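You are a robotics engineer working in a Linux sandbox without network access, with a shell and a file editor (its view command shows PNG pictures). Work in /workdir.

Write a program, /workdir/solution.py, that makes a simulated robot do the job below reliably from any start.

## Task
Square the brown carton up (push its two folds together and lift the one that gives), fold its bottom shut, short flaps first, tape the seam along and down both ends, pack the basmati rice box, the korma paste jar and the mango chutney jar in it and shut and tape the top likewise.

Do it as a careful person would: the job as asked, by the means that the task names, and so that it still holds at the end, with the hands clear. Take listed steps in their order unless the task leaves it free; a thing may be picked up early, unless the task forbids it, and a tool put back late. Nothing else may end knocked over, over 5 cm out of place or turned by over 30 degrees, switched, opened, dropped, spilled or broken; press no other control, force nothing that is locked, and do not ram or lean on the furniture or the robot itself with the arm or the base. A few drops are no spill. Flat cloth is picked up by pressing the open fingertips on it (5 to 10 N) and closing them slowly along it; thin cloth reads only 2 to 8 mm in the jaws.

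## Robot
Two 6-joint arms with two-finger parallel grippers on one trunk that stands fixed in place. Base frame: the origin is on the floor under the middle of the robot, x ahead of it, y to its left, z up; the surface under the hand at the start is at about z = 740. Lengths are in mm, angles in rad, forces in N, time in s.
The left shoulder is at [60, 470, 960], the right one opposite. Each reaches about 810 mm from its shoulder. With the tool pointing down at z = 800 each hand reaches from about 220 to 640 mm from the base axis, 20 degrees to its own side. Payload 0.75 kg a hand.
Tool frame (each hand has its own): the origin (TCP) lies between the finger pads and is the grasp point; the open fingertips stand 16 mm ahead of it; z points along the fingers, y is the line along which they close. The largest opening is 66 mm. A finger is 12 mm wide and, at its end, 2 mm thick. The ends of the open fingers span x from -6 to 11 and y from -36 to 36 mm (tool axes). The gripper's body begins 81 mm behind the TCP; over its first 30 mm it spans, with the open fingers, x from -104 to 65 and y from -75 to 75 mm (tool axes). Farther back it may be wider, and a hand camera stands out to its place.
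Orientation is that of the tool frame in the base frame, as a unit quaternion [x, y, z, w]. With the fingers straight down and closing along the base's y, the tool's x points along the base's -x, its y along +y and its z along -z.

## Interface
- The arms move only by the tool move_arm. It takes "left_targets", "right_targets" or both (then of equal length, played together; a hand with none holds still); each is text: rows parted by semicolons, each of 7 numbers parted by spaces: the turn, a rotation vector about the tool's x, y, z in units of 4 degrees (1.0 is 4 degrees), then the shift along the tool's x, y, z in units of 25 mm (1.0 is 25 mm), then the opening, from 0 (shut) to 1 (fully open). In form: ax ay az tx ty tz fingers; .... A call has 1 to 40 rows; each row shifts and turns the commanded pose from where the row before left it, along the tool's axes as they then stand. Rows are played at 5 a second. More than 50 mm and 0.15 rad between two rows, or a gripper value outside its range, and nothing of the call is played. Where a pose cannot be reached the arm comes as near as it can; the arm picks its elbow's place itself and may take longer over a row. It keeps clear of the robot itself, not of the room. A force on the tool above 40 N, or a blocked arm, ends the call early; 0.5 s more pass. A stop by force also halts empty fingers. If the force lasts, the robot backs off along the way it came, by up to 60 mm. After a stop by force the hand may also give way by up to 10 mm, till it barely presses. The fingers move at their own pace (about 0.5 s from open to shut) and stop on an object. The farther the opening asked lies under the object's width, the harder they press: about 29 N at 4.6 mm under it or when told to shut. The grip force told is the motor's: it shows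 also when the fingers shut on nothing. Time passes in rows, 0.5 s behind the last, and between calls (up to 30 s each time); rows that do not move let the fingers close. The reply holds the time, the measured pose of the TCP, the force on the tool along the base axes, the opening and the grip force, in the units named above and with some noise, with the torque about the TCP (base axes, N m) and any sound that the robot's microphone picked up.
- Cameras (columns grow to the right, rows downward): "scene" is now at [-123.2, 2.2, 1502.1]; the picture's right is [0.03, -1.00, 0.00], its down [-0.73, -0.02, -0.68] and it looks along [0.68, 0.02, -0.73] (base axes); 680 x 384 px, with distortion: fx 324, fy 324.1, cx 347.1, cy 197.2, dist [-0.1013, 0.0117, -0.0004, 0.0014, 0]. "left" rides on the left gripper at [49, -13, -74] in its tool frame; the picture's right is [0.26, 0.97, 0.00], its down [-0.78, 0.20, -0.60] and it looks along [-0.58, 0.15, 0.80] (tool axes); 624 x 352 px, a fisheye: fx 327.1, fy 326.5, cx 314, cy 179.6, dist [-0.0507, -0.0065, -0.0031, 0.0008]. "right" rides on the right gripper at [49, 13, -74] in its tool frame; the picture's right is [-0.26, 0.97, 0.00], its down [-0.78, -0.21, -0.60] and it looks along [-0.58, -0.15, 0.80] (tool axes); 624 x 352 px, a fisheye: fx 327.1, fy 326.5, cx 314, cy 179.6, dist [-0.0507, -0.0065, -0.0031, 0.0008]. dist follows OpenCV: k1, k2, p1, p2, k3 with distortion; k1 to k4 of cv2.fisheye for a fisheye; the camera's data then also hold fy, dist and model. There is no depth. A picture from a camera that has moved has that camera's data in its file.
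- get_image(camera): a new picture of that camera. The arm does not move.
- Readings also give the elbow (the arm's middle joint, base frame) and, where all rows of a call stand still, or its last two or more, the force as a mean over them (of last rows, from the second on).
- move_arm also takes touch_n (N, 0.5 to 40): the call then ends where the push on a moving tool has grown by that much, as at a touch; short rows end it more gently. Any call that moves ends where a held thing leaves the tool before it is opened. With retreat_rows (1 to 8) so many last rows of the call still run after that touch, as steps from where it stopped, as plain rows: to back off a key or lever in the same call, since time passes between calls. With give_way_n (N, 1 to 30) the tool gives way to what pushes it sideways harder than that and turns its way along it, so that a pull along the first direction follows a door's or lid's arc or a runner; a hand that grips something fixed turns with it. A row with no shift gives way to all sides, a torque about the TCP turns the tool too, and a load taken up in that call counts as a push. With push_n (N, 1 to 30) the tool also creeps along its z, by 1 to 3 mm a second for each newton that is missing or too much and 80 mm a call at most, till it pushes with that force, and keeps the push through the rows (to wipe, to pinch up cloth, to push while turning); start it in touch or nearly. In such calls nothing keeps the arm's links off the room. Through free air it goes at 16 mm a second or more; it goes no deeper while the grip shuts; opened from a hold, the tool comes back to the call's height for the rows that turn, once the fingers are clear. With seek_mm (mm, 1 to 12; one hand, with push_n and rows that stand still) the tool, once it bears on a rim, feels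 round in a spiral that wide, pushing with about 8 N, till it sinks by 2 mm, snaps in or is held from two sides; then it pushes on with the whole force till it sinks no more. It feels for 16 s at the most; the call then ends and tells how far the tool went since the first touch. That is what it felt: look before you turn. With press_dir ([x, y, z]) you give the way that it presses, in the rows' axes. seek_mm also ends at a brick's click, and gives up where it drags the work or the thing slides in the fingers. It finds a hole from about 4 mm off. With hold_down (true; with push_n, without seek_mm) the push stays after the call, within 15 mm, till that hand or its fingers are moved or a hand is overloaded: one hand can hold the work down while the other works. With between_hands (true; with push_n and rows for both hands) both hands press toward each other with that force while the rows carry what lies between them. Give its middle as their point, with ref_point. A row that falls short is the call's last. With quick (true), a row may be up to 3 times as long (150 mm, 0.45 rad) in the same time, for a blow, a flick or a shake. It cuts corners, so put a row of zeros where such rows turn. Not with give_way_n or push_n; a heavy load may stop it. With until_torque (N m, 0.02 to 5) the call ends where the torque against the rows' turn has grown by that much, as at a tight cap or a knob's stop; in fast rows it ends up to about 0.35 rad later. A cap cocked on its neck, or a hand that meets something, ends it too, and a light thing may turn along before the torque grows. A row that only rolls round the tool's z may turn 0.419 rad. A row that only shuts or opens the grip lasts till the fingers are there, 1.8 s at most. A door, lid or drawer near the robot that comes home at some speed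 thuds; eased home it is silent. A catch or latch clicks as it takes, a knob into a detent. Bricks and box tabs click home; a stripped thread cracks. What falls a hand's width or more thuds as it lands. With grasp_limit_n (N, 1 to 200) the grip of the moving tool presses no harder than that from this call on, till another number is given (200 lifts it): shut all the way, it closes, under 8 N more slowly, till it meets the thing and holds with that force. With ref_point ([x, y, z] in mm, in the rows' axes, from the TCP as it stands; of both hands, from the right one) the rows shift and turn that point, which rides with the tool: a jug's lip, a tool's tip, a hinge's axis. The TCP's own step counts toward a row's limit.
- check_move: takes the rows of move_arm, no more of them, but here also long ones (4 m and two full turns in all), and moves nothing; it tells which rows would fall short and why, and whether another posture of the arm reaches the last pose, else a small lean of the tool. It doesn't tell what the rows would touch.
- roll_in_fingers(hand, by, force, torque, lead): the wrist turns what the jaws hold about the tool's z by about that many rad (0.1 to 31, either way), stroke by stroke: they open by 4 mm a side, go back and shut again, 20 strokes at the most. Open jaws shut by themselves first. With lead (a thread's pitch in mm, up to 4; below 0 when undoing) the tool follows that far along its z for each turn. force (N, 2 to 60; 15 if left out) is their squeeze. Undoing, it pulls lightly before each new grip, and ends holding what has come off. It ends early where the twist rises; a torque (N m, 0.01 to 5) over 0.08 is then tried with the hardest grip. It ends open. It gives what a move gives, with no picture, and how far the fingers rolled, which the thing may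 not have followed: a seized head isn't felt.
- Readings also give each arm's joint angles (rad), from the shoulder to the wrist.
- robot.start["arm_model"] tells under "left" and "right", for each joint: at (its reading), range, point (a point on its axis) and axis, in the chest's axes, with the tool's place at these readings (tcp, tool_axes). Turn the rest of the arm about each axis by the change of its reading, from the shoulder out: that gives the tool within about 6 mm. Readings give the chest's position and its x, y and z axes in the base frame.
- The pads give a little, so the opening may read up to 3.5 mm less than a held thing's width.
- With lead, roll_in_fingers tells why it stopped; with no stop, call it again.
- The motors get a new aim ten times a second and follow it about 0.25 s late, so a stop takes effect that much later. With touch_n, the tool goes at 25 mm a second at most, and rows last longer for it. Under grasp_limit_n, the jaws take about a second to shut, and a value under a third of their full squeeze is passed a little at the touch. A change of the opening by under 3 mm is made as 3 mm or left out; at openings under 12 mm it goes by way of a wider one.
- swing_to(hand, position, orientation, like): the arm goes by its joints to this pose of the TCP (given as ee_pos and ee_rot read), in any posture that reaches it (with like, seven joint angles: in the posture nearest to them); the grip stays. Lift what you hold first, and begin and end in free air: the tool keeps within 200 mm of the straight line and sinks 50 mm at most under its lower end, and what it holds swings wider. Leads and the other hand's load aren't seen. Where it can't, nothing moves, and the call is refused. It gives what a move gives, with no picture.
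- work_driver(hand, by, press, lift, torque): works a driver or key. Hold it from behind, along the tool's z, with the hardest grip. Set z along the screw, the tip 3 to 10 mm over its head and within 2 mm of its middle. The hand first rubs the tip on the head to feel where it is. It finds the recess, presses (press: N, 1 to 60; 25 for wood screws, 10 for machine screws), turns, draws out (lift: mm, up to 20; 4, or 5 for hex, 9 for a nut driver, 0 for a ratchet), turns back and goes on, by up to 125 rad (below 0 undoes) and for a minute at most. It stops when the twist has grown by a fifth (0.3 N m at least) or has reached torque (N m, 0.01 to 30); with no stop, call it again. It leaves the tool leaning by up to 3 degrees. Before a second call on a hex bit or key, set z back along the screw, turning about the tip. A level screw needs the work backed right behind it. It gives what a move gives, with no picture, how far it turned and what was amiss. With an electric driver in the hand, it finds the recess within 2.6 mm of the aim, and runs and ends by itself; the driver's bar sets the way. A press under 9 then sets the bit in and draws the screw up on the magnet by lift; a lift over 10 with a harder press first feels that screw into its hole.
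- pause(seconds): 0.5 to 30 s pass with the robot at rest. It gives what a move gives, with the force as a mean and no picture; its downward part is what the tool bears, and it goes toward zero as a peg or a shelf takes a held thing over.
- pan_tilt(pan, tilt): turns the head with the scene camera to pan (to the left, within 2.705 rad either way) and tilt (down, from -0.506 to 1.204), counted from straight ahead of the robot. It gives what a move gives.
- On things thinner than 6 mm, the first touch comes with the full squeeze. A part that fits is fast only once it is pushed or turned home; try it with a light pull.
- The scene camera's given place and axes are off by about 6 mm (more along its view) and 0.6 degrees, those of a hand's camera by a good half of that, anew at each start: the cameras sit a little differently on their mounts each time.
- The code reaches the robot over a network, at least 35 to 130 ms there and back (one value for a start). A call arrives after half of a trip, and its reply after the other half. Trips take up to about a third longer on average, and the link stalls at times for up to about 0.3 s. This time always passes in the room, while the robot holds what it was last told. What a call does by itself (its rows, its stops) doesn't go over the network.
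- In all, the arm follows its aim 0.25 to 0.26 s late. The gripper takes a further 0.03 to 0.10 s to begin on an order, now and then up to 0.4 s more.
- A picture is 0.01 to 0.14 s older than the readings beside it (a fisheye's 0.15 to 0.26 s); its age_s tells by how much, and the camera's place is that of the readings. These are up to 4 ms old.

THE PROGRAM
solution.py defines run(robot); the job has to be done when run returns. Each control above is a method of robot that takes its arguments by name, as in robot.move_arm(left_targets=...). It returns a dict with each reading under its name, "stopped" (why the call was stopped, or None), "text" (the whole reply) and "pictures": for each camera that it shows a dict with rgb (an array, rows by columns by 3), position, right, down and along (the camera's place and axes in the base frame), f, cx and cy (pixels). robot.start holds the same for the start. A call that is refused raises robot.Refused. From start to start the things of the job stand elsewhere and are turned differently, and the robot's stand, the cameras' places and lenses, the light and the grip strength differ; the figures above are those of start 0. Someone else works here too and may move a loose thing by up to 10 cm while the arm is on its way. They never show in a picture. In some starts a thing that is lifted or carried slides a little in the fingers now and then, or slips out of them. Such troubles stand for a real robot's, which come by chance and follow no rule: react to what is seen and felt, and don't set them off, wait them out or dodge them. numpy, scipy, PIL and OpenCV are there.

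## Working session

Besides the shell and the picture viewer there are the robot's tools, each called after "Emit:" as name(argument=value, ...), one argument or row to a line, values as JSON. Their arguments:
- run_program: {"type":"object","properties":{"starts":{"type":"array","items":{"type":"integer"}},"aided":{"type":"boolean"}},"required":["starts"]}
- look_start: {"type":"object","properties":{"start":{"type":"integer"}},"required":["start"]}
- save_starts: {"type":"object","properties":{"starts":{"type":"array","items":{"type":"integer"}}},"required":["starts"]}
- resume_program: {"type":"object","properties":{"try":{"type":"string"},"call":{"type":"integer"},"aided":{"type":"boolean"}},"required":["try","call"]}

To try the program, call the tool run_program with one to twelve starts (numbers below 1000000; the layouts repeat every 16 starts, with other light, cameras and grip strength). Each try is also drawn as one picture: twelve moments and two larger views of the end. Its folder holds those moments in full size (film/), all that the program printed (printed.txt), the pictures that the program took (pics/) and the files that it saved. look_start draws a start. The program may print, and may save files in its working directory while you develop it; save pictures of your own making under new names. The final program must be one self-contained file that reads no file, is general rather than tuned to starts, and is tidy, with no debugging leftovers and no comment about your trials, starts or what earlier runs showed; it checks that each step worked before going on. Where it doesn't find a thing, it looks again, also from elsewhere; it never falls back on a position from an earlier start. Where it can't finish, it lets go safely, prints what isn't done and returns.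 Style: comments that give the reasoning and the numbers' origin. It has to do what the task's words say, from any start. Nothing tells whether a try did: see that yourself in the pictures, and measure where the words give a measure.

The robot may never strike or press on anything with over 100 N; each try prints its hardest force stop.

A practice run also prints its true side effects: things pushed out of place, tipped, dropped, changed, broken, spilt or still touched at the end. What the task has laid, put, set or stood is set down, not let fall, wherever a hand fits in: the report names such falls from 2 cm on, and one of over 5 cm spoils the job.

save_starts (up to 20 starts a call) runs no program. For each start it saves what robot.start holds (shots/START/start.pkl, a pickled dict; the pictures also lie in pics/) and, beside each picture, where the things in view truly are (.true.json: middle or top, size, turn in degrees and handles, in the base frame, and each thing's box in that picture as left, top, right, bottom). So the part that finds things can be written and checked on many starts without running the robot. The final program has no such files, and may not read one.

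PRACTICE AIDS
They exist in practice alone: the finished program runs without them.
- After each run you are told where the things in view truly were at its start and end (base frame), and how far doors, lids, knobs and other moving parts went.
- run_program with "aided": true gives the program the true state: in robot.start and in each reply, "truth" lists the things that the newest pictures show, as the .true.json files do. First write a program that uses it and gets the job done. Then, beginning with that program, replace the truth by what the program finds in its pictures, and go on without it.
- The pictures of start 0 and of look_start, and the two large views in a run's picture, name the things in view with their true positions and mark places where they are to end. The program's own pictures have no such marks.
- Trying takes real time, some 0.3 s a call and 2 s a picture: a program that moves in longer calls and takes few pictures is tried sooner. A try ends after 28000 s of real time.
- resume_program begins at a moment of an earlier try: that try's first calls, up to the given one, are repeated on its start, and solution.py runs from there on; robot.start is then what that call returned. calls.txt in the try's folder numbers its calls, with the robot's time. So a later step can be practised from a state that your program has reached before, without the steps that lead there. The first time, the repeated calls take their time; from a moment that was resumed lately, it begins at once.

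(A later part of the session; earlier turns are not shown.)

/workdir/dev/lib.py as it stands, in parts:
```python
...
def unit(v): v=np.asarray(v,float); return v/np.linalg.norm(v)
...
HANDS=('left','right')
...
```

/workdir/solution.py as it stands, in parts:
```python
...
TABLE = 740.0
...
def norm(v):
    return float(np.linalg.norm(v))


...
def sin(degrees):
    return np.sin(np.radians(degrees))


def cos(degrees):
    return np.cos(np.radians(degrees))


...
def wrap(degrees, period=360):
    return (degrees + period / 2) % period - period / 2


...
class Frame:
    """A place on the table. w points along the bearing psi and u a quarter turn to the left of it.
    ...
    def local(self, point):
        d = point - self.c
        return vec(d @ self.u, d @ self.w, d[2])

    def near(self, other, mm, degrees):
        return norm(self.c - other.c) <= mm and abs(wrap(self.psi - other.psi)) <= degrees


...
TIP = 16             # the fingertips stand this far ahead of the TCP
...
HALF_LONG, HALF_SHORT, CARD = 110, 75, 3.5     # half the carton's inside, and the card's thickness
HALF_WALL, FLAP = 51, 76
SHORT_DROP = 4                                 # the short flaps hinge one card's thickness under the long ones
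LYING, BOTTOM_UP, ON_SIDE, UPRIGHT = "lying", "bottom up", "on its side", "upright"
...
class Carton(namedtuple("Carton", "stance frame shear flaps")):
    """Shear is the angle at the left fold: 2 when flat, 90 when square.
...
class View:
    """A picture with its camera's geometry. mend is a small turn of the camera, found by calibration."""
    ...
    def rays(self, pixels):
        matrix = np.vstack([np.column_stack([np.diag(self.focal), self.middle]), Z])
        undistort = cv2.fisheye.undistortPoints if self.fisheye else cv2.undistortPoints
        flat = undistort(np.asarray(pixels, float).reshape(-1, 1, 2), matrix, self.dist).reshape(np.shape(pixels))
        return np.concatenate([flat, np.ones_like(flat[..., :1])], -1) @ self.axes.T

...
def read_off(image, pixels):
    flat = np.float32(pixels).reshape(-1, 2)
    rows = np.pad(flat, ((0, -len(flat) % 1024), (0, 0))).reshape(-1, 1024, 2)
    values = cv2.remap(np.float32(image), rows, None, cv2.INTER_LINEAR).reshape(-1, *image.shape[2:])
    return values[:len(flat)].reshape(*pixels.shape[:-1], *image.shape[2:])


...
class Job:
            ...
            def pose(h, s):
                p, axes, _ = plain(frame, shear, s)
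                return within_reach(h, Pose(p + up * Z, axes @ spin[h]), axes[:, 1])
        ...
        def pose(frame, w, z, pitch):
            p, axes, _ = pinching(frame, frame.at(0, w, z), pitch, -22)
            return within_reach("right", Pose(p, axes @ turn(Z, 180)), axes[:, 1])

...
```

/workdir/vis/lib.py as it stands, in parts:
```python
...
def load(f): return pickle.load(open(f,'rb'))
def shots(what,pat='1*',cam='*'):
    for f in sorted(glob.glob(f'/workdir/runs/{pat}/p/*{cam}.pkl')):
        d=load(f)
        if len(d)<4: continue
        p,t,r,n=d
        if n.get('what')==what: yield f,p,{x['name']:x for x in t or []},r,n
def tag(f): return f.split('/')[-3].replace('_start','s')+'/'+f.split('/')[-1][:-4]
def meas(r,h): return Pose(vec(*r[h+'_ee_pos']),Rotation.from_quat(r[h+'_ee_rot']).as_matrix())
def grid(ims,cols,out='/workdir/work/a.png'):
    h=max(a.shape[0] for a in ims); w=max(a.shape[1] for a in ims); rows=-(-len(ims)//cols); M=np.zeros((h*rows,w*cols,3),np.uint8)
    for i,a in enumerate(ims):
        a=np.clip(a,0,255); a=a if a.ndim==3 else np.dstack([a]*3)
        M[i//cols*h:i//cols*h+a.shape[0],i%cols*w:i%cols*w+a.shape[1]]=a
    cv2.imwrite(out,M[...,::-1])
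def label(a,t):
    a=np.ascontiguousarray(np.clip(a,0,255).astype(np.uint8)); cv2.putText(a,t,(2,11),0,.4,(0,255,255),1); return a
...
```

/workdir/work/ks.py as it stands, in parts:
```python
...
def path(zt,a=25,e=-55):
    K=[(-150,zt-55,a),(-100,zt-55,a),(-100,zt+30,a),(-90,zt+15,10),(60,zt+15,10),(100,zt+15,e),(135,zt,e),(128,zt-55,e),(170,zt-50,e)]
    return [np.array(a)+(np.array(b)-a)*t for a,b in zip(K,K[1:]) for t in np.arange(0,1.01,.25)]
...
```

View /workdir/work/a.png

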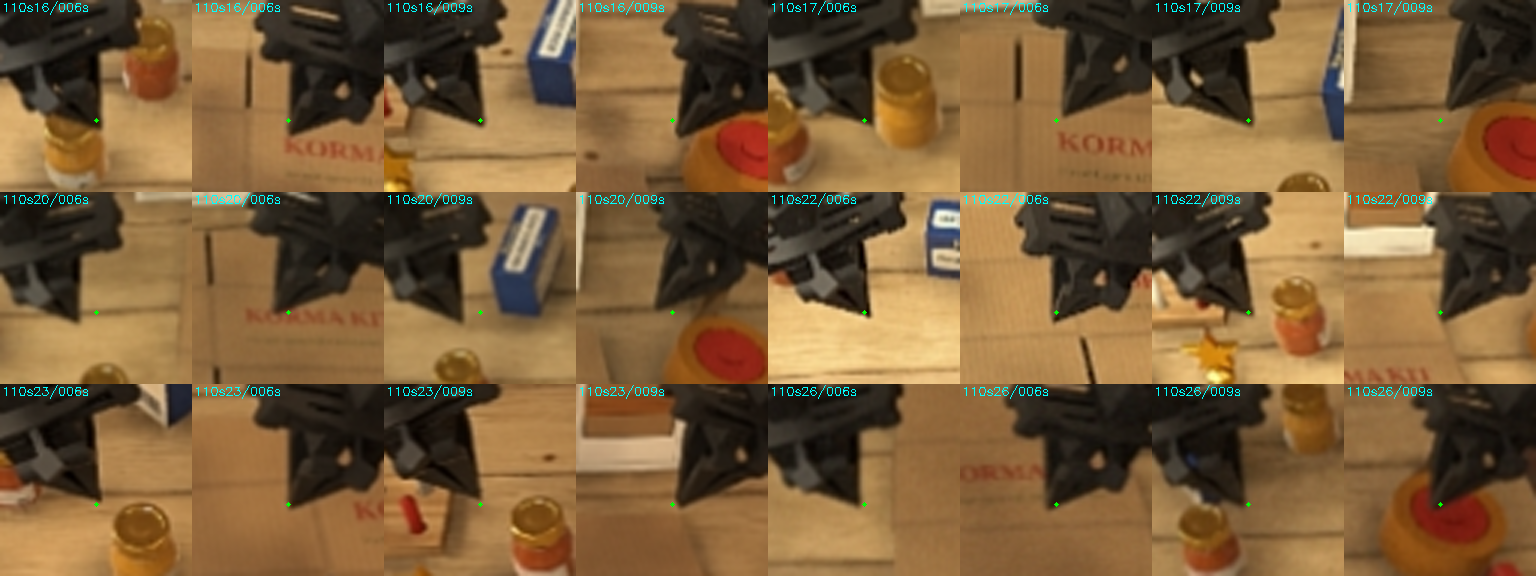

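View /workdir/work/m.png

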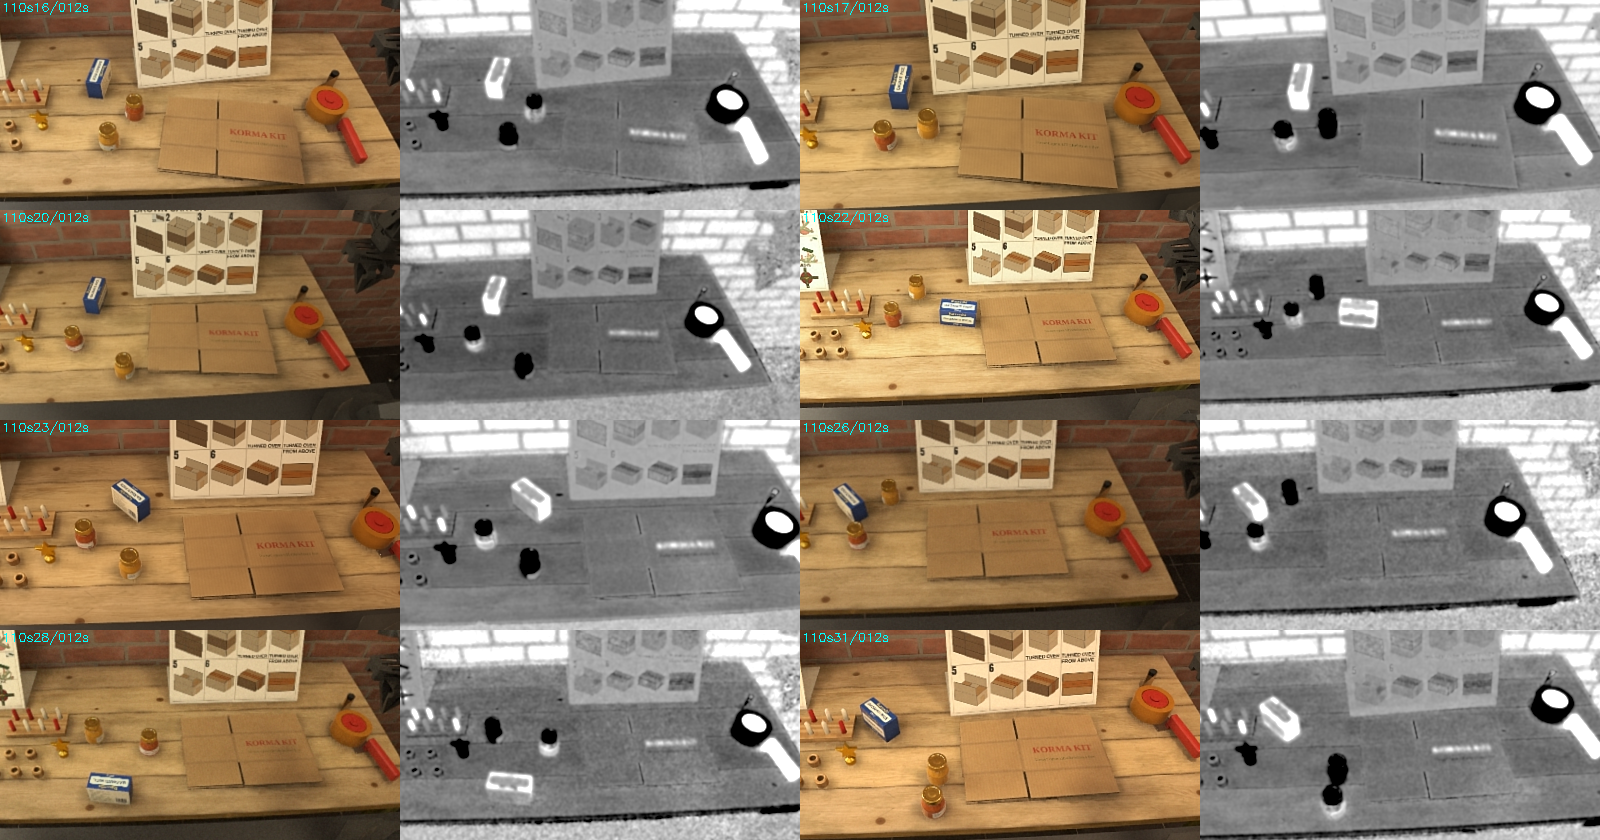

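```bash
cd /workdir && cat > src/d_fit.py <<'E'


def fingertip_in(view, empty, pose):
    """The pixel of a shut hand's fingertips, and where the readings put it; None if it can't be made out.

    The fingers are a dark wedge that the picture without hands doesn't have.
    """
    tip = pose.p + TIP * pose.axes[:, 2]
    ahead = unit(view.pixels(tip) - view.pixels(pose.p))
    expected = max(view.pixels(tip + np.outer((-6, 6), pose.axes[:, 0])), key=ahead.dot)
    offsets = np.stack(np.meshgrid(*[np.arange(-22, 22, 0.5)] * 2), -1)
    now, before = (read_off(v.rgb, expected + offsets).max(-1) for v in (view, empty))
    dark = ndimage.binary_opening((now < 0.55 * before) & (now < 0.45 * np.percentile(before, 80)), np.ones((2, 2)))
    labels, count = ndimage.label(dark)
    if not count:
        return None
    wedge = offsets[labels == np.bincount(labels.ravel())[1:].argmax() + 1]
    end = wedge[wedge @ ahead > (wedge @ ahead).max() - 0.7].mean(0)
    return (expected + end, expected) if len(wedge) > 600 and norm(end) < 15 else None


def camera_mend(view, pairs):
    """The small turn of the camera that brings expected pixels onto the seen ones.

    The hands are truly about 2 pixels from their readings; the camera's axes are off by about 0.6 degrees.
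    """
    seen, expected = (view.rays(np.array(pixels)) @ view.axes for pixels in zip(*pairs))

    def misses(spin):
        turned = expected @ Rotation.from_rotvec(spin).as_matrix()
        return np.concatenate([((turned / turned[:, 2:] - seen)[:, :2] * view.focal).ravel() / 2,
                               np.degrees(spin) / (0.7, 0.7, 0.35)])

    return Rotation.from_rotvec(optimize.least_squares(misses, np.zeros(3), loss="soft_l1").x).as_matrix()


def blurred(image, sigma):
    return cv2.GaussianBlur(np.float32(image), (0, 0), sigma)


class Edges:
    """A picture's edges as a field of doubled angles, which tells an edge's direction but not its sign or strength."""

    def __init__(self, view):
        self.view = view
        red, green, blue = np.moveaxis(np.log(blurred(view.rgb, 0.7) + 10), -1, 0)
        # Card differs from pine more in hue than in brightness, so hue counts more.
        channels = np.dstack([(red + green + blue) / 3, 2 * (red - green), 1.5 * (green - blue)])
        dx, dy = (cv2.Sobel(channels, cv2.CV_32F, *order, scale=1 / 8) for order in ((1, 0), (0, 1)))
        field = np.dstack([(dx * dx - dy * dy).sum(-1), (2 * dx * dy).sum(-1)])
        field /= (dx * dx + dy * dy).sum(-1, keepdims=True) + 0.025 ** 2
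        # The robot is dark and grey, and what it hides neither speaks for a fit nor against it.
        robot = ndimage.binary_opening((red - blue < 0.4) & (red < np.percentile(red, 80) - 0.6), np.ones((3, 3)))
        free = np.float32(~ndimage.binary_dilation(robot, iterations=2))[..., None]
        field = (field - blurred(field, 8)) * free
        self.fine, self.coarse = (np.dstack([blurred(field, sigma) * gain, free]) for sigma, gain in ((0.6, 1), (2, 1.8)))

    def support(self, points, tangents, field):
        """For each point of an outline, how well the picture shows an edge there: about 0.5 if so, -0.12 if not."""
        pixels = self.view.pixels(points)
        x, y = np.moveaxis(self.view.pixels(points + tangents) - pixels, -1, 0)
        a, b, free = np.moveaxis(read_off(field, pixels), -1, 0)
        return (a * (y * y - x * x) - b * 2 * x * y) / (x * x + y * y + 1e-3) - 0.12 * free


def panels(carton):
    """Corners of the four walls and the eight flaps, in the carton's frame as (u, w, z). Each starts with its hinge."""
    to_back, to_top, height = {LYING: (Z, Y, CARD + HALF_SHORT * sin(carton.shear)),
                               BOTTOM_UP: (Y, -Z, FLAP + HALF_WALL), ON_SIDE: (-Z, -Y, HALF_SHORT + CARD),
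                               UPRIGHT: (-Y, Z, HALF_WALL + CARD / 2)}[carton.stance]
    across = to_back * sin(carton.shear) - X * cos(carton.shear)
    to_left = X * sin(carton.shear) + to_back * cos(carton.shear)
    middle = (TABLE + height) * Z - (carton.stance == LYING) * HALF_SHORT * cos(carton.shear) * X
    sides = [(s * HALF_LONG * X, s * to_left, HALF_SHORT * across, HALF_WALL - SHORT_DROP) for s in (1, -1)]
    sides += [(s * HALF_SHORT * across, s * to_back, HALF_LONG * X, HALF_WALL) for s in (-1, 1)]

    def panel(start, half, length):
        return [start - half, start + half, start + half + length, start - half + length]

    walls = [panel(middle + at + CARD * out - HALF_WALL * to_top, half + CARD * unit(half) * sin(carton.shear),
                   2 * HALF_WALL * to_top) for at, out, half, _ in sides]
    flaps = [panel(middle + at + CARD * (1 - abs(sin(angle)) / 2) * out + end * hinge * to_top, half,
                   FLAP * (end * to_top * cos(angle) - out * sin(angle)))
             for (at, out, half, hinge), end, angle in zip(sides * 2, [-1] * 4 + [1] * 4, carton.flaps)]
    return np.array(walls + flaps)


def outline(carton, eye, step=12):
    """Points on the carton's edges that the eye sees, with tangents, weights and the panel of each, in its frame."""
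    quads = panels(carton)
    lines = [(quad[i], quad[(i + 1) % 4], 1, k) for k, quad in enumerate(quads) for i in ((1, 3) if k < 2 else (1, 2, 3) * (k > 3))]
    # A crease that is hardly bent hardly shows.
    lines += [(*quad[:2], np.clip(abs(angle) / 25, 0.1, 1), k + 4) for k, (quad, angle) in enumerate(zip(quads[4:], carton.flaps))]
    rows = []
    for a, b, weight, k in lines:
        count = round(norm(b - a) / step)
        t = (np.arange(count)[:, None] + 0.5) / count
        rows.append(np.hstack([a + t * (b - a), np.tile([*unit(b - a), weight, k], (count, 1))]))
    rows = np.vstack(rows)
    # Each point plus some way toward the eye, in each panel's own axes.
    own = np.stack([quads[:, 1] - quads[:, 0], quads[:, 3] - quads[:, 0]], 1)
    sizes = np.linalg.norm(own, axis=-1)
    own = own / sizes[..., None]
    own = np.concatenate([own, np.cross(own[:, :1], own[:, 1:])], 1)
    start = np.einsum("kij,nkj->nki", own, rows[:, None, :3] - quads[:, 0])
    sight = carton.frame.local(eye) - rows[:, :3]
    sight = np.einsum("kij,nj->nki", own, sight / np.linalg.norm(sight, axis=1, keepdims=True))
    way = -start[..., 2] / (sight[..., 2] + 1e-9)
    hit = (start + way[..., None] * sight)[..., :2]
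    rows = rows[~((way > 4) & (hit > 2).all(-1) & (hit < sizes - 2).all(-1)).any(1)]
    return rows[:, :3], rows[:, 3:6], rows[:, 6], rows[:, 7]


def match(edges, carton, places, field, step=12):
    """How well the carton fits the picture at each of some places, given as rows of x, y and psi."""
    points, tangents, weights, _ = outline(carton, edges.view.eye, step)
    c, s, zero = cos(places[:, 2]), sin(places[:, 2]), np.zeros(len(places))
    axes = np.float32([[-s, c, zero], [c, s, zero], [zero, zero, zero + 1]]).transpose(2, 0, 1)
    origins = np.float32(places * (1, 1, 0))[:, None]
    return edges.support(np.float32(points) @ axes + origins, np.float32(tangents) @ axes, field) @ weights * step


def around(frame, mm, degrees, counts):
    axes = [np.linspace(-half, half, 2 * count + 1) for half, count in zip((mm, mm, degrees), (counts[0], *counts))]
    return np.stack(np.meshgrid(*axes), -1).reshape(-1, 3) + (*frame.c[:2], frame.psi)


def refined(edges, carton, shears):
    """The best fit near a rough one, by ever finer grids; gives its score, too."""
    for mm, field in ((10, edges.coarse), (5, edges.fine), (2.5, edges.fine), (1.2, edges.fine)):
        options = []
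        for shear in {np.clip(carton.shear + mm * k, *shears) for k in (-0.4, -0.2, 0, 0.2, 0.4)}:
            places = around(carton.frame, mm, 0.35 * mm, (2, 2))
            scores = match(edges, carton._replace(shear=shear), places, field)
            options.append((scores.max(), shear, places[scores.argmax()]))
        score, shear, (x, y, psi) = max(options, key=lambda option: option[0])
        carton = carton._replace(frame=Frame((x, y), psi), shear=shear)
    return score, carton


def fit_flaps(edges, carton, which):
    """Turns each of these flaps to where the picture fits best; a flap that doesn't show stays as expected."""
    place = np.array([[*carton.frame.c[:2], carton.frame.psi]])
    for k in which:
        angles = carton.flaps[k] + np.arange(-180, 181, 5)
        angles = angles[(angles > -95) & (angles < (125 if k % 4 < 2 else 93))]
        options = [carton._replace(flaps=(*carton.flaps[:k], angle, *carton.flaps[k + 1:])) for angle in angles]
        scores = [match(edges, option, place, edges.fine)[0] for option in options]
        carton = options[np.argmax(scores - np.minimum(abs(angles - carton.flaps[k]) / 2, 20))]
    return carton


def search(edges, guess, mm, degrees, shears):
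    """The best fit within so many mm and degrees of the guess, its shear within a range; gives its score, too."""
    places = around(guess.frame, mm, degrees, (int(np.ceil(mm / 9)), int(np.ceil(degrees / 4))))
    found = []
    for shear in np.linspace(*shears, 1 + int(np.ptp(shears) / 5)):
        scores = match(edges, guess._replace(shear=shear), places, edges.coarse, 20)
        found += [(scores[i], shear, places[i]) for i in np.argsort(-scores)[:20]]
    starts = []
    for _, shear, (x, y, psi) in sorted(found, key=lambda option: -option[0]):
        frame = Frame((x, y), psi)
        if len(starts) < 4 and not any(frame.near(other.frame, 15, 6) and abs(shear - other.shear) < 8 for other in starts):
            starts.append(guess._replace(frame=frame, shear=shear))
    return max((refined(edges, start, shears) for start in starts), key=lambda option: option[0])
E
cat >> vis/lib.py <<'E'
from functools import lru_cache
@lru_cache(None)
def mend_of(run,loud=False):
    fs=sorted(glob.glob(f'{run}/p/*s.pkl')); D=[load(f) for f in fs[:4]]
    cal=[d for d in D if len(d)>3 and d[3].get('what')=='calib']
    if not cal:
        src=open(f'{run}/solution.py').read().split('RESUME=(')
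        return mend_of('/workdir/runs/'+src[1].split("'")[1]) if len(src)>1 else None
    empty=View(next(d for d in D if d[3].get('what')!='calib')[0]); pairs=[]
    for p,t,r,n in cal:
        for h in HANDS:
            q=fingertip_in(View(p),empty,meas(r,h))
            if q: pairs.append(q)
    M=camera_mend(empty,pairs)
    if loud: print(run[-12:],len(pairs),*[a-b for a,b in pairs],np.degrees(Rotation.from_matrix(M).as_rotvec()))
    return M
def view_of(f,p=None):
    p=p or load(f)[0]
    return View(p,mend_of(f.split('/p/')[0])) if f.endswith('s.pkl') else View(p)
def draw(v,c,img=None,col=(0,255,0),k=3):
    P,T,W,_=outline(c,v.eye,6); f=c.frame; px=v.pixels(f.c+P[:,:1]*f.u+P[:,1:2]*f.w+P[:,2:]*Z)
    if img is None: img=cv2.resize(np.uint8(v.rgb),None,fx=k,fy=k,interpolation=cv2.INTER_CUBIC)
    for x,y in np.int32((px+.5)*k): cv2.circle(img,(x,y),1,col,-1)
    return img,px.mean(0)*k
def crop(img,c,w=400,h=330): return cv2.getRectSubPix(img,(w,h),(float(c[0]),float(c[1])))
E
cat > /tmp/v.py <<'E'
exec(open('/workdir/vis/lib.py').read())
for run in sorted(glob.glob('/workdir/runs/1[01][079]*'))[-14:]: mend_of(run,True)
E
python3 /tmp/v.py
cat > vis/ev.py <<'E'
exec(open('/workdir/vis/lib.py').read())
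pat=sys.argv[1]; rows=[]; bad=[]; t0=time.time()
for f,p,T,r,n in shots('carton',pat,'s'):
    tf=f[:-5]+'.true'
    if not os.path.exists(tf): continue
    st,c,psi,sh,fl,tilt,z=load(tf); g=n['guess']
    if st!=g[0] or tilt>3: continue
    v=view_of(f,p); e=Edges(v); guess=Carton(g[0],Frame(g[1],g[2]),g[3],tuple(g[4]))
    far=not guess.frame.near(Frame(c,psi),40,12)
    shears={LYING:(2,2) if g[3]<5 else (2,55),BOTTOM_UP:(20,60) if g[3]<70 else (80,100)}.get(st,(90,90))
    sc,o=search(e,guess,*((190,32) if far else (45,12)),shears)
    d=(*(o.frame.c-c)[:2],wrap(o.frame.psi-psi),o.shear-sh); rows.append((f,st,sc,d,far,sh))
    bad.append((f,v,o))
pickle.dump(rows,open('/tmp/rows.pkl','wb')); print(len(rows),'pictures',(time.time()-t0)/len(rows),'s each')
runs=sorted({r[0].split('/p/')[0] for r in rows}); ims=[]; R=[]
for run in runs:
    rr=[(i,r) for i,r in enumerate(rows) if r[0].startswith(run+'/')]; D=np.array([r[3] for _,r in rr]); m=np.median(D,0); print(run[-11:],len(rr),'median',m,end=' | ')
    for i,r in rr:
        e=np.array(r[3])-m*(1,1,0,0); R.append((r[1],r[2],*e))
        if norm(e[:2])>7 or abs(e[2])>2.5 or abs(e[3])>4:
            print(f'{tag(r[0])[-4:]} {r[1][:3]}{r[5]:.0f} sc{r[2]:.0f} {e}',end='; '); ims.append(label(crop(*draw(*bad[i][1:])),tag(r[0])))
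    print()
for st in (LYING,BOTTOM_UP,ON_SIDE,UPRIGHT):
    A=np.array([r[1:] for r in R if r[0]==st])
    if len(A): print(st,len(A),'score',np.percentile(A[:,0],(0,5,50)),'bias',np.median(A[:,1:],0),'mad',np.median(abs(A[:,1:]),0))
if ims: grid(ims[:12],4)
E
python3 vis/ev.py '110*'
```

```text
s/107_start9 4 [-2.4  2.9] [-3.1  0.4] [-3.6  2.7] [-4.1 -0.5] [0.2 0.5 0.2]
/109_start10 3 [-0.9 -3.9] [ 0.9 -1.6] [ 2.2 -1.3] [-0.4 -0.1 -0.1]
/109_start11 4 [-3.9 -2.6] [-2.8 -3.2] [-3.9 -2.6] [-3.6 -4.1] [-0.6  0.6  0.1]
/109_start12 4 [-5.4 -6.4] [-6.6 -8.6] [-4.9 -5.6] [-7.6 -8.6] [-1.1  0.9  0.2]
/109_start13 4 [-1.9 -2.1] [-0.6 -1.1] [-2.7 -2.7] [ 0.4 -1.1] [-0.3  0.2 -0.1]
/109_start15 4 [-1.2  2.8] [-1.6  1.4] [-2.1  2.2] [0.9 1.1] [0.3 0.2 0.1]
/110_start16 4 [0.9 0.2] [0.9 2.1] [ 0.6 -0.6] [2.1 3.2] [ 0.2 -0.2 -0.2]
/110_start17 4 [ 2.6 -1.1] [ 2.9 -4.6] [ 1.1 -0.9] [ 3.2 -5.7] [-0.4 -0.4  0.4]
/110_start20 4 [-6.4  0.9] [-3.6 -2.6] [-6.4  0.9] [-5.1 -3.1] [-0.2  0.9  0.3]
/110_start22 4 [ 1.6 -1.1] [-0.6  0.9] [ 1.1 -1.1] [0.4 0.6] [-0.  -0.1 -0.1]
/110_start23 4 [ 1.1 -3.6] [ 0.9 -1.6] [-0.4 -4.6] [ 2.2 -1.8] [-0.4 -0.1 -0.2]
/110_start26 4 [-2.  -2.4] [-2.1 -1.6] [ -2.4 -12.9] [-2.4 -1.1] [-0.4  0.3 -0.2]
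/110_start28 4 [1.1 0.9] [ 0.9 -1.6] [0.9 0.7] [ 0.4 -1.1] [-0.  -0.1  0.1]
/110_start31 4 [2.4 5.7] [-0.6  3.9] [1.5 5.6] [0.2 3.7] [ 0.7 -0.1  0.1]
96 pictures 0.4525855928659439 s each
110_start16 1 median [-3.8 -2.2  0.3  0. ] | 
110_start17 6 median [-3.  -1.4  1.2  0. ] | 
110_start20 25 median [-3.   0.   0.6  0.2] | 422s upr90 sc261 [31.3 45.1 -0.3 -0.1]; 
110_start22 14 median [-1.2 -1.4  0.6  0. ] | 
110_start23 13 median [-0.6  1.6  0.1  0. ] | 172s bot87 sc729 [  1.2 -24.4 -13.2  10.9]; 
110_start26 6 median [-1.6 -4.3  0.4  0. ] | 
110_start28 19 median [ 0.2 -1.2  0.4  0. ] | 076s lyi34 sc701 [ 0.   9.4  0.6 -3.5]; 080s lyi34 sc706 [-0.2  9.1  0.4 -3.2]; 
110_start31 12 median [3.6 0.4 0.4 0. ] | 
lying 45 score [441.1 478.6 622.6] bias [-0.2 -0.3  0.4  0. ] mad [0.6 2.6 0.4 0. ]
bottom up 35 score [404.1 488.7 729.1] bias [-0.7  0.1  0.4 -1.6] mad [1.4 0.8 0.6 1.7]
on its side 2 score [392.7 395.7 422.7] bias [0.3 1.3 0.8 0.2] mad [0.3 1.3 0.8 0.2]
upright 14 score [258.5 260.3 751. ] bias [1.4 0.  0.5 0.4] mad [1.5 0.4 0.6 0.4]
```

```bash
cd /workdir && wc -l src/*.py dev/*.py vis/*.py && cat bld && cat src/a_head.py
```

```text
   105 src/a_head.py
   262 src/b_arms.py
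    35 src/c_model.py
    70 src/d_camera.py
   165 src/d_fit.py
   696 src/e_job.py
    23 dev/e.py
   100 dev/geo.py
   110 dev/lib.py
    98 dev/lib0.py
   147 dev/over.py
   262 dev/steps.py
    14 dev/x1.py
     8 dev/x_film.py
    25 dev/x_open.py
    26 vis/ev.py
    49 vis/lib.py
     3 vis/t1.py
  2198 total
#!/usr/bin/env python3
# bld [eyes=truth] [last=N] [loud=i:level,...] [from=run@call] [x=extra.py] [final]
import sys,glob,os,py_compile
a=dict(x.split('=',1) if '=' in x else (x,1) for x in sys.argv[1:])
src=''.join(open(f).read() for f in sorted(glob.glob('/workdir/src/*.py')))
if 'final' not in a:
    res=None
    if 'from' in a:
        r,c=a['from'].split('@'); res=(os.path.basename(sorted(glob.glob(f'/workdir/runs/{r}*'))[0]),int(c))
    loud={int(k):int(v) for k,v in (x.split(':') for x in a.get('loud','').split(',') if x)}
    src+=f"\nRESUME={res!r}; EYES={a.get('eyes','truth')!r}; LAST={int(a.get('last',99))}; LOUD={loud!r}\n"+open('/workdir/dev/over.py').read()
    if 'x' in a: src+=open(a['x']).read()
open('/workdir/solution.py','w').write(src); py_compile.compile('/workdir/solution.py',doraise=True)
"""Squares the brown carton, shuts and tapes its bottom, packs it, and shuts and tapes its top.

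Lengths are in mm and angles in degrees, in the robot's base frame.
"""
from collections import namedtuple
from contextlib import suppress

import cv2
import numpy as np
from scipy import ndimage, optimize
from scipy.spatial.transform import Rotation

X, Y, Z = np.eye(3)
HANDS = ("left", "right")
SIDE = {"left": 1, "right": -1}
TABLE = 740.0


class Setback(Exception):
    """A step did not go as planned; the job lets go, looks again and goes on from what it sees."""


class Slip(Setback):
    """Something that the jaws held has left them."""


class GiveUp(Exception):
    """The job cannot be carried on."""


# ------------------------------------------------------------------------------------------------
# Geometry
# ------------------------------------------------------------------------------------------------

def vec(*numbers):
    return np.array(numbers, float)


def norm(v):
    return float(np.linalg.norm(v))


def unit(v):
    return np.asarray(v, float) / np.linalg.norm(v)


def level(v):
    return vec(v[0], v[1], 0)


def sin(degrees):
    return np.sin(np.radians(degrees))


def cos(degrees):
    return np.cos(np.radians(degrees))


def heading(degrees):
    return vec(cos(degrees), sin(degrees), 0)


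def bearing(v):
    return float(np.degrees(np.arctan2(v[1], v[0])))


def wrap(degrees, period=360):
    return (degrees + period / 2) % period - period / 2


def turn(axis, degrees):
    return Rotation.from_rotvec(unit(axis) * np.radians(degrees)).as_matrix()


def angle_between(first, second):
    return float(np.degrees(Rotation.from_matrix(first.T @ second).magnitude()))


def tool_axes(fingers, jaws):
    """The tool's axes with its fingers along one direction, closing as nearly as may be along another."""
    z = unit(fingers)
    y = unit(jaws - z * (jaws @ z))
    return np.column_stack([np.cross(y, z), y, z])


class Frame:
    """A place on the table. w points along the bearing psi and u a quarter turn to the left of it.

    For the carton, u runs along its long walls toward the left hand's end, w away from the robot.
    """

    def __init__(self, centre, psi):
        self.c, self.psi = level(centre), float(psi)
        self.w, self.u = heading(psi), heading(psi + 90)

    def at(self, u, w, z):
        return self.c + u * self.u + w * self.w + z * Z

    def local(self, point):
        d = point - self.c
        return vec(d @ self.u, d @ self.w, d[2])

    def near(self, other, mm, degrees):
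        return norm(self.c - other.c) <= mm and abs(wrap(self.psi - other.psi)) <= degrees
```

```bash
cd /workdir && cat src/b_arms.py
```

```text
# ------------------------------------------------------------------------------------------------
# The arms
# ------------------------------------------------------------------------------------------------

# Sizes from robot.start["arm_model"]. The upper arm is cranked by 60 mm over its 300 mm.
SHOULDER = {h: vec(60, 470 * SIDE[h], 960) for h in HANDS}
UPPER_ARM, FOREARM, WRIST_TO_TCP = 305.9, 300.0, 199.7
CRANK = np.degrees(np.arctan2(60, 300))
JOINT_LOW = vec(-172, -102, 4, -172, -103, -173)
JOINT_HIGH = vec(172, 69.5, 176, 172, 124, 173)
# From shoulder to wrist. A straighter arm magnifies its joints' friction till the robot stops it for force.
STRETCH, FULL_STRETCH = 575, 597
TIP = 16             # the fingertips stand this far ahead of the TCP
OPENING = 66
DOWN = tool_axes(-Z, Y)


class Pose(namedtuple("Pose", "p axes grip", defaults=[None])):
    """The TCP's place, the tool's axes and the opening (0 to 1; None leaves it as it is)."""

    def shifted(self, step):
        return self._replace(p=self.p + step)

    def gripping(self, grip):
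        return self._replace(grip=grip)


# Straight ahead of each shoulder the arms hide nothing of the work from the head's camera.
HOME = {h: Pose(vec(300, 470 * SIDE[h], 1060), DOWN) for h in HANDS}


def stretch(hand, pose):
    return norm(pose.p - WRIST_TO_TCP * pose.axes[:, 2] - SHOULDER[hand])


def joints_for(hand, pose):
    """Waist, shoulder, elbow, roll, pitch and twist for a pose, with the elbow up; None if too far."""
    d = pose.p - WRIST_TO_TCP * pose.axes[:, 2] - SHOULDER[hand]
    length = norm(d)
    if length > FULL_STRETCH:
        return None
    ahead = unit(level(d))
    side = np.cross(Z, ahead)
    rise = np.arctan2(d[2], d @ ahead) + np.arccos(
        (UPPER_ARM ** 2 + length ** 2 - FOREARM ** 2) / (2 * UPPER_ARM * length))
    fore = unit(d - UPPER_ARM * (ahead * np.cos(rise) + Z * np.sin(rise)))
    shoulder = 90 - np.degrees(rise) - CRANK
    elbow = 90 - np.degrees(np.arctan2(fore[2], fore @ ahead)) - shoulder
    _, y, z = pose.axes.T
    up = np.cross(fore, side)
    roll = np.arctan2(z @ side, -(z @ up))
    hinge = side * np.cos(roll) + up * np.sin(roll)
    pitch = np.arccos(np.clip(fore @ z, -1, 1))
    twist = np.arctan2(np.cross(hinge, y) @ z, hinge @ y)
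    return vec(bearing(ahead), shoulder, elbow, *np.degrees([roll, pitch, twist]))


def pose_for(hand, joints):
    waist, shoulder, elbow, roll, pitch, twist = joints
    ahead, side = heading(waist), heading(waist + 90)
    upper = ahead * sin(shoulder + CRANK) + Z * cos(shoulder + CRANK)
    fore = ahead * sin(shoulder + elbow) + Z * cos(shoulder + elbow)
    up = np.cross(fore, side)
    z = fore * cos(pitch) + (side * sin(roll) - up * cos(roll)) * sin(pitch)
    hinge = side * cos(roll) + up * sin(roll)
    y = hinge * cos(twist) + np.cross(z, hinge) * sin(twist)
    return Pose(SHOULDER[hand] + UPPER_ARM * upper + FOREARM * fore + WRIST_TO_TCP * z, tool_axes(z, y))


def within_reach(hand, pose, axis=None, limit=STRETCH):
    """The pose, leaned about its TCP (about the given axis, else toward the shoulder) till the arm reaches it."""
    if axis is None:
        axis = np.cross(pose.axes[:, 2], SHOULDER[hand] - pose.p)
    for degrees in range(60):
        leaned = min((pose._replace(axes=turn(axis, sign * degrees) @ pose.axes) for sign in (1, -1)),
                     key=lambda option: stretch(hand, option))
        if stretch(hand, leaned) <= limit and joints_for(hand, leaned)[1] <= 66:
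            return leaned
    raise Setback(f"the {hand} hand cannot reach {pose.p.round()}")


def either_way(hand, pose, twist):
    """The jaws grip alike after half a turn: the way round that leaves the last joint nearer to twist."""
    def miss(option):
        return abs(joints_for(hand, within_reach(hand, option))[5] - twist)
    return min((pose, pose._replace(axes=pose.axes @ turn(Z, 180))), key=miss)


def fingers_at(hand, tip, outward, lean, camera, grip=0):
    """Fingertips at a point, the wrist leaned outward, the hand's camera turned from there by so many degrees."""
    x = turn(Z, camera) @ outward
    axes = turn(np.cross(Z, outward), lean) @ tool_axes(-Z, np.cross(-Z, x))
    return within_reach(hand, Pose(tip - TIP * axes[:, 2], axes, grip))


def overreach(hand, point, force):
    """How far beyond a point the soft arm must aim to push on it with a force (N).

    The waist gives about 0.75 degrees per N m and shoulder and elbow a third of that; along the
    arm only the wrist gives.
    """
    out = level(point - SHOULDER[hand])
    lever = out @ out / 1000
    ahead = unit(out)
    side = np.cross(Z, ahead)
    return (side * (force @ side) * (0.013 * lever + 0.3) + ahead * (force @ ahead) * 0.3
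            + Z * force[2] * (0.0045 * lever + 0.2))


class Arms:
    """Moves the arms by absolute poses. The robot takes steps from its last aim, so that is kept here."""

    def __init__(self, robot):
        self.robot, self.reply = robot, robot.start
        self.aim = {h: self.measured(h).gripping(min(1, self.width(h) / OPENING)) for h in HANDS}
        self.heard = ""

    def call(self, control, **arguments):
        try:
            reply = getattr(self.robot, control)(**arguments)
        except self.robot.Refused as refusal:
            raise Setback(f"{control} was refused: {refusal}") from None
        if "left_ee_pos" in reply:
            self.reply = reply
        self.heard += " ".join(line for line in reply["text"].splitlines() if line.startswith("heard"))
        return reply

    def measured(self, hand):
        return Pose(vec(*self.reply[hand + "_ee_pos"]), Rotation.from_quat(self.reply[hand + "_ee_rot"]).as_matrix())

    def width(self, hand):
        return self.reply[hand + "_width"]

    def force(self, hand):
        return vec(*self.reply[hand + "_contact_force"])

    def play(self, paths, **options):
        """Plays a pose a row for each hand. A call that ends early is a setback."""
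        for hand, path in paths.items():
            joints = [joints_for(hand, pose) for pose in path]
            if any(q is None or (q < JOINT_LOW).any() or (q > JOINT_HIGH).any() for q in joints):
                raise Setback(f"the {hand} arm cannot follow its way to {path[-1].p.round()}")
        for first in range(0, max(map(len, paths.values())), 40):
            rows = {}
            for hand, path in paths.items():
                lines = []
                for pose in path[first:first + 40]:
                    last = self.aim[hand]
                    pose = pose.gripping(last.grip if pose.grip is None else pose.grip)
                    spin = np.degrees(Rotation.from_matrix(last.axes.T @ pose.axes).as_rotvec()) / 4
                    shift = last.axes.T @ (pose.p - last.p) / 25
                    lines.append(" ".join(f"{n:.4f}" for n in (*spin, *shift, pose.grip)))
                    self.aim[hand] = pose
                rows[hand + "_targets"] = ";".join(lines)
            reply = self.call("move_arm", **rows, **options)
            if reply["stopped"] or "out of reach" in reply["text"] or "clear of" in reply["text"]:
                for hand in paths:
                    self.aim[hand] = self.measured(hand).gripping(self.aim[hand].grip)
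                why = reply["stopped"] or "an arm fell short of its way"
                raise Slip(why) if "left the tool" in why else Setback(why)

    def glide(self, ways, step=30, spin=6, rest=0, **options):
        """Straight lines through each hand's pose or poses, the hands abreast, at most step mm and spin degrees a row."""
        ways = {h: [way] if isinstance(way, Pose) else way for h, way in ways.items()}
        paths = {h: [self.aim[h]] for h in ways}
        for goals in zip(*ways.values()):
            legs = [(paths[h][-1], goal) for h, goal in zip(ways, goals)]
            count = int(np.ceil(max(max(norm(b.p - a.p) / step, angle_between(a.axes, b.axes) / spin, 1)
                                    for a, b in legs)))
            for hand, (a, b) in zip(ways, legs):
                swing = Rotation.from_matrix(a.axes.T @ b.axes).as_rotvec()
                paths[hand] += [Pose(a.p + (b.p - a.p) * t, a.axes @ Rotation.from_rotvec(swing * t).as_matrix(), b.grip)
                                for t in np.arange(1, count + 1) / count]
        self.play({h: path[1:] + path[-1:] * rest for h, path in paths.items()}, **options)

    def shift(self, steps, **options):
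        self.glide({h: self.aim[h].shifted(step) for h, step in steps.items()}, **options)

    def raised(self, hand, height):
        """The hand's aim, straight up to at least this height, leaned if the arm needs that."""
        return within_reach(hand, self.aim[hand].shifted(Z * max(0, height - self.aim[hand].p[2])))

    def grip(self, openings):
        """Four still rows let the fingers get there."""
        self.glide({h: self.aim[h].gripping(opening) for h, opening in openings.items()}, rest=3)

    def let_go(self, openings):
        """Takes the sideways strain out of the arms first, or they would spring off and take a light thing along."""
        self.glide({h: [self.aim[h].shifted(level(self.measured(h).p - self.aim[h].p)).gripping(grip)
                        for grip in (self.aim[h].grip, opening)] for h, opening in openings.items()}, rest=3)

    def swing(self, goals, step=42, spin=8):
        """Through free air by the joints, which takes a long turn of the tool the way round that the wrist allows."""
        ends = {h: (joints_for(h, self.aim[h]), joints_for(h, goal)) for h, goal in goals.items()}
        if any(q is None for pair in ends.values() for q in pair):
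            raise Setback("a pose is out of reach")
        count = 1
        while True:
            paths = {h: [pose_for(h, a + (b - a) * t).gripping(goals[h].grip) for t in np.linspace(0, 1, count + 1)]
                     for h, (a, b) in ends.items()}
            if all(norm(b.p - a.p) < step and angle_between(a.axes, b.axes) < spin
                   for path in paths.values() for a, b in zip(path, path[1:])):
                return self.play({h: path[1:] for h, path in paths.items()})
            count += 1 + count // 6

    def put_at(self, hand, pose):
        """The robot's own joint move. Its aim is absolute, so it also mends ours after stops and pushes."""
        waist, shoulder, elbow, roll, pitch, twist = np.radians(joints_for(hand, pose))
        sign = -SIDE[hand]
        self.call("swing_to", hand=hand, position=pose.p.tolist(),
                  orientation=Rotation.from_matrix(pose.axes).as_quat().tolist(),
                  like=[float(q) for q in (sign * waist, shoulder, 0, elbow, sign * roll, pitch, sign * twist)])
        self.aim[hand] = pose.gripping(self.aim[hand].grip)

    def settle(self, points, weights=(1, 1, 0), within=5):
        """Weight and friction leave the tool off its aim: move the aim by the miss. Friction swallows less than 5 mm."""
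        for _ in range(2):
            misses = {h: (point - self.measured(h).p) * weights for h, point in points.items()}
            misses = {h: miss for h, miss in misses.items() if norm(miss) > within}
            if not misses:
                return
            self.shift(misses, step=8, rest=1)

    def set_down(self, heights):
        """Lowers hands, expected to meet the table at those readings, till they stop following their aim."""
        self.shift({h: Z * min(0, z + 9 - self.measured(h).p[2]) for h, z in heights.items()}, step=8, rest=1)
        sinking = list(heights)
        free = {h: self.force(h)[2] for h in heights}
        for _ in range(11):
            before = {h: self.measured(h).p[2] for h in sinking}
            self.shift({h: -4 * Z for h in sinking}, rest=1)
            borne = {h: self.force(h)[2] - max(free[h], 4) for h in sinking}
            # Well above the table, a hand that stands still is more likely held by its joints' friction.
            sinking = [h for h in sinking if (borne[h] < 14 if before[h] > heights[h] + 13
                                              else borne[h] < 5 and before[h] - self.measured(h).p[2] > 1.5)]
            if not sinking:
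                return
        raise Setback(f"the {sinking[0]} hand does not come down where the table should be")

    @staticmethod
    def aside(hand, pose, height):
        """A pose over the work and nearer to the hand's shoulder, where the tool can turn clear of the other hand."""
        p = pose.p + 110 * unit(level(SHOULDER[hand] - pose.p))
        return within_reach(hand, pose._replace(p=vec(p[0], p[1], max(p[2], height))))

    def come(self, goals, height):
        """From home to poses over the work, whose highest part the fingertips clear at the given height."""
        self.swing({h: self.aside(h, goal, height) for h, goal in goals.items()})
        self.glide({h: [within_reach(h, goal.shifted(Z * max(0, height - goal.p[2]))), goal]
                    for h, goal in goals.items()}, step=25, rest=1)

    def leave(self, hands, height):
        """Straight up to the given height, aside and home."""
        ways = {}
        for hand in hands:
            over = self.raised(hand, height)
            ways[hand] = [over, self.aside(hand, over, height)]
        self.glide(ways, step=20)
        for hand in hands:
            self.put_at(hand, HOME[hand])
```

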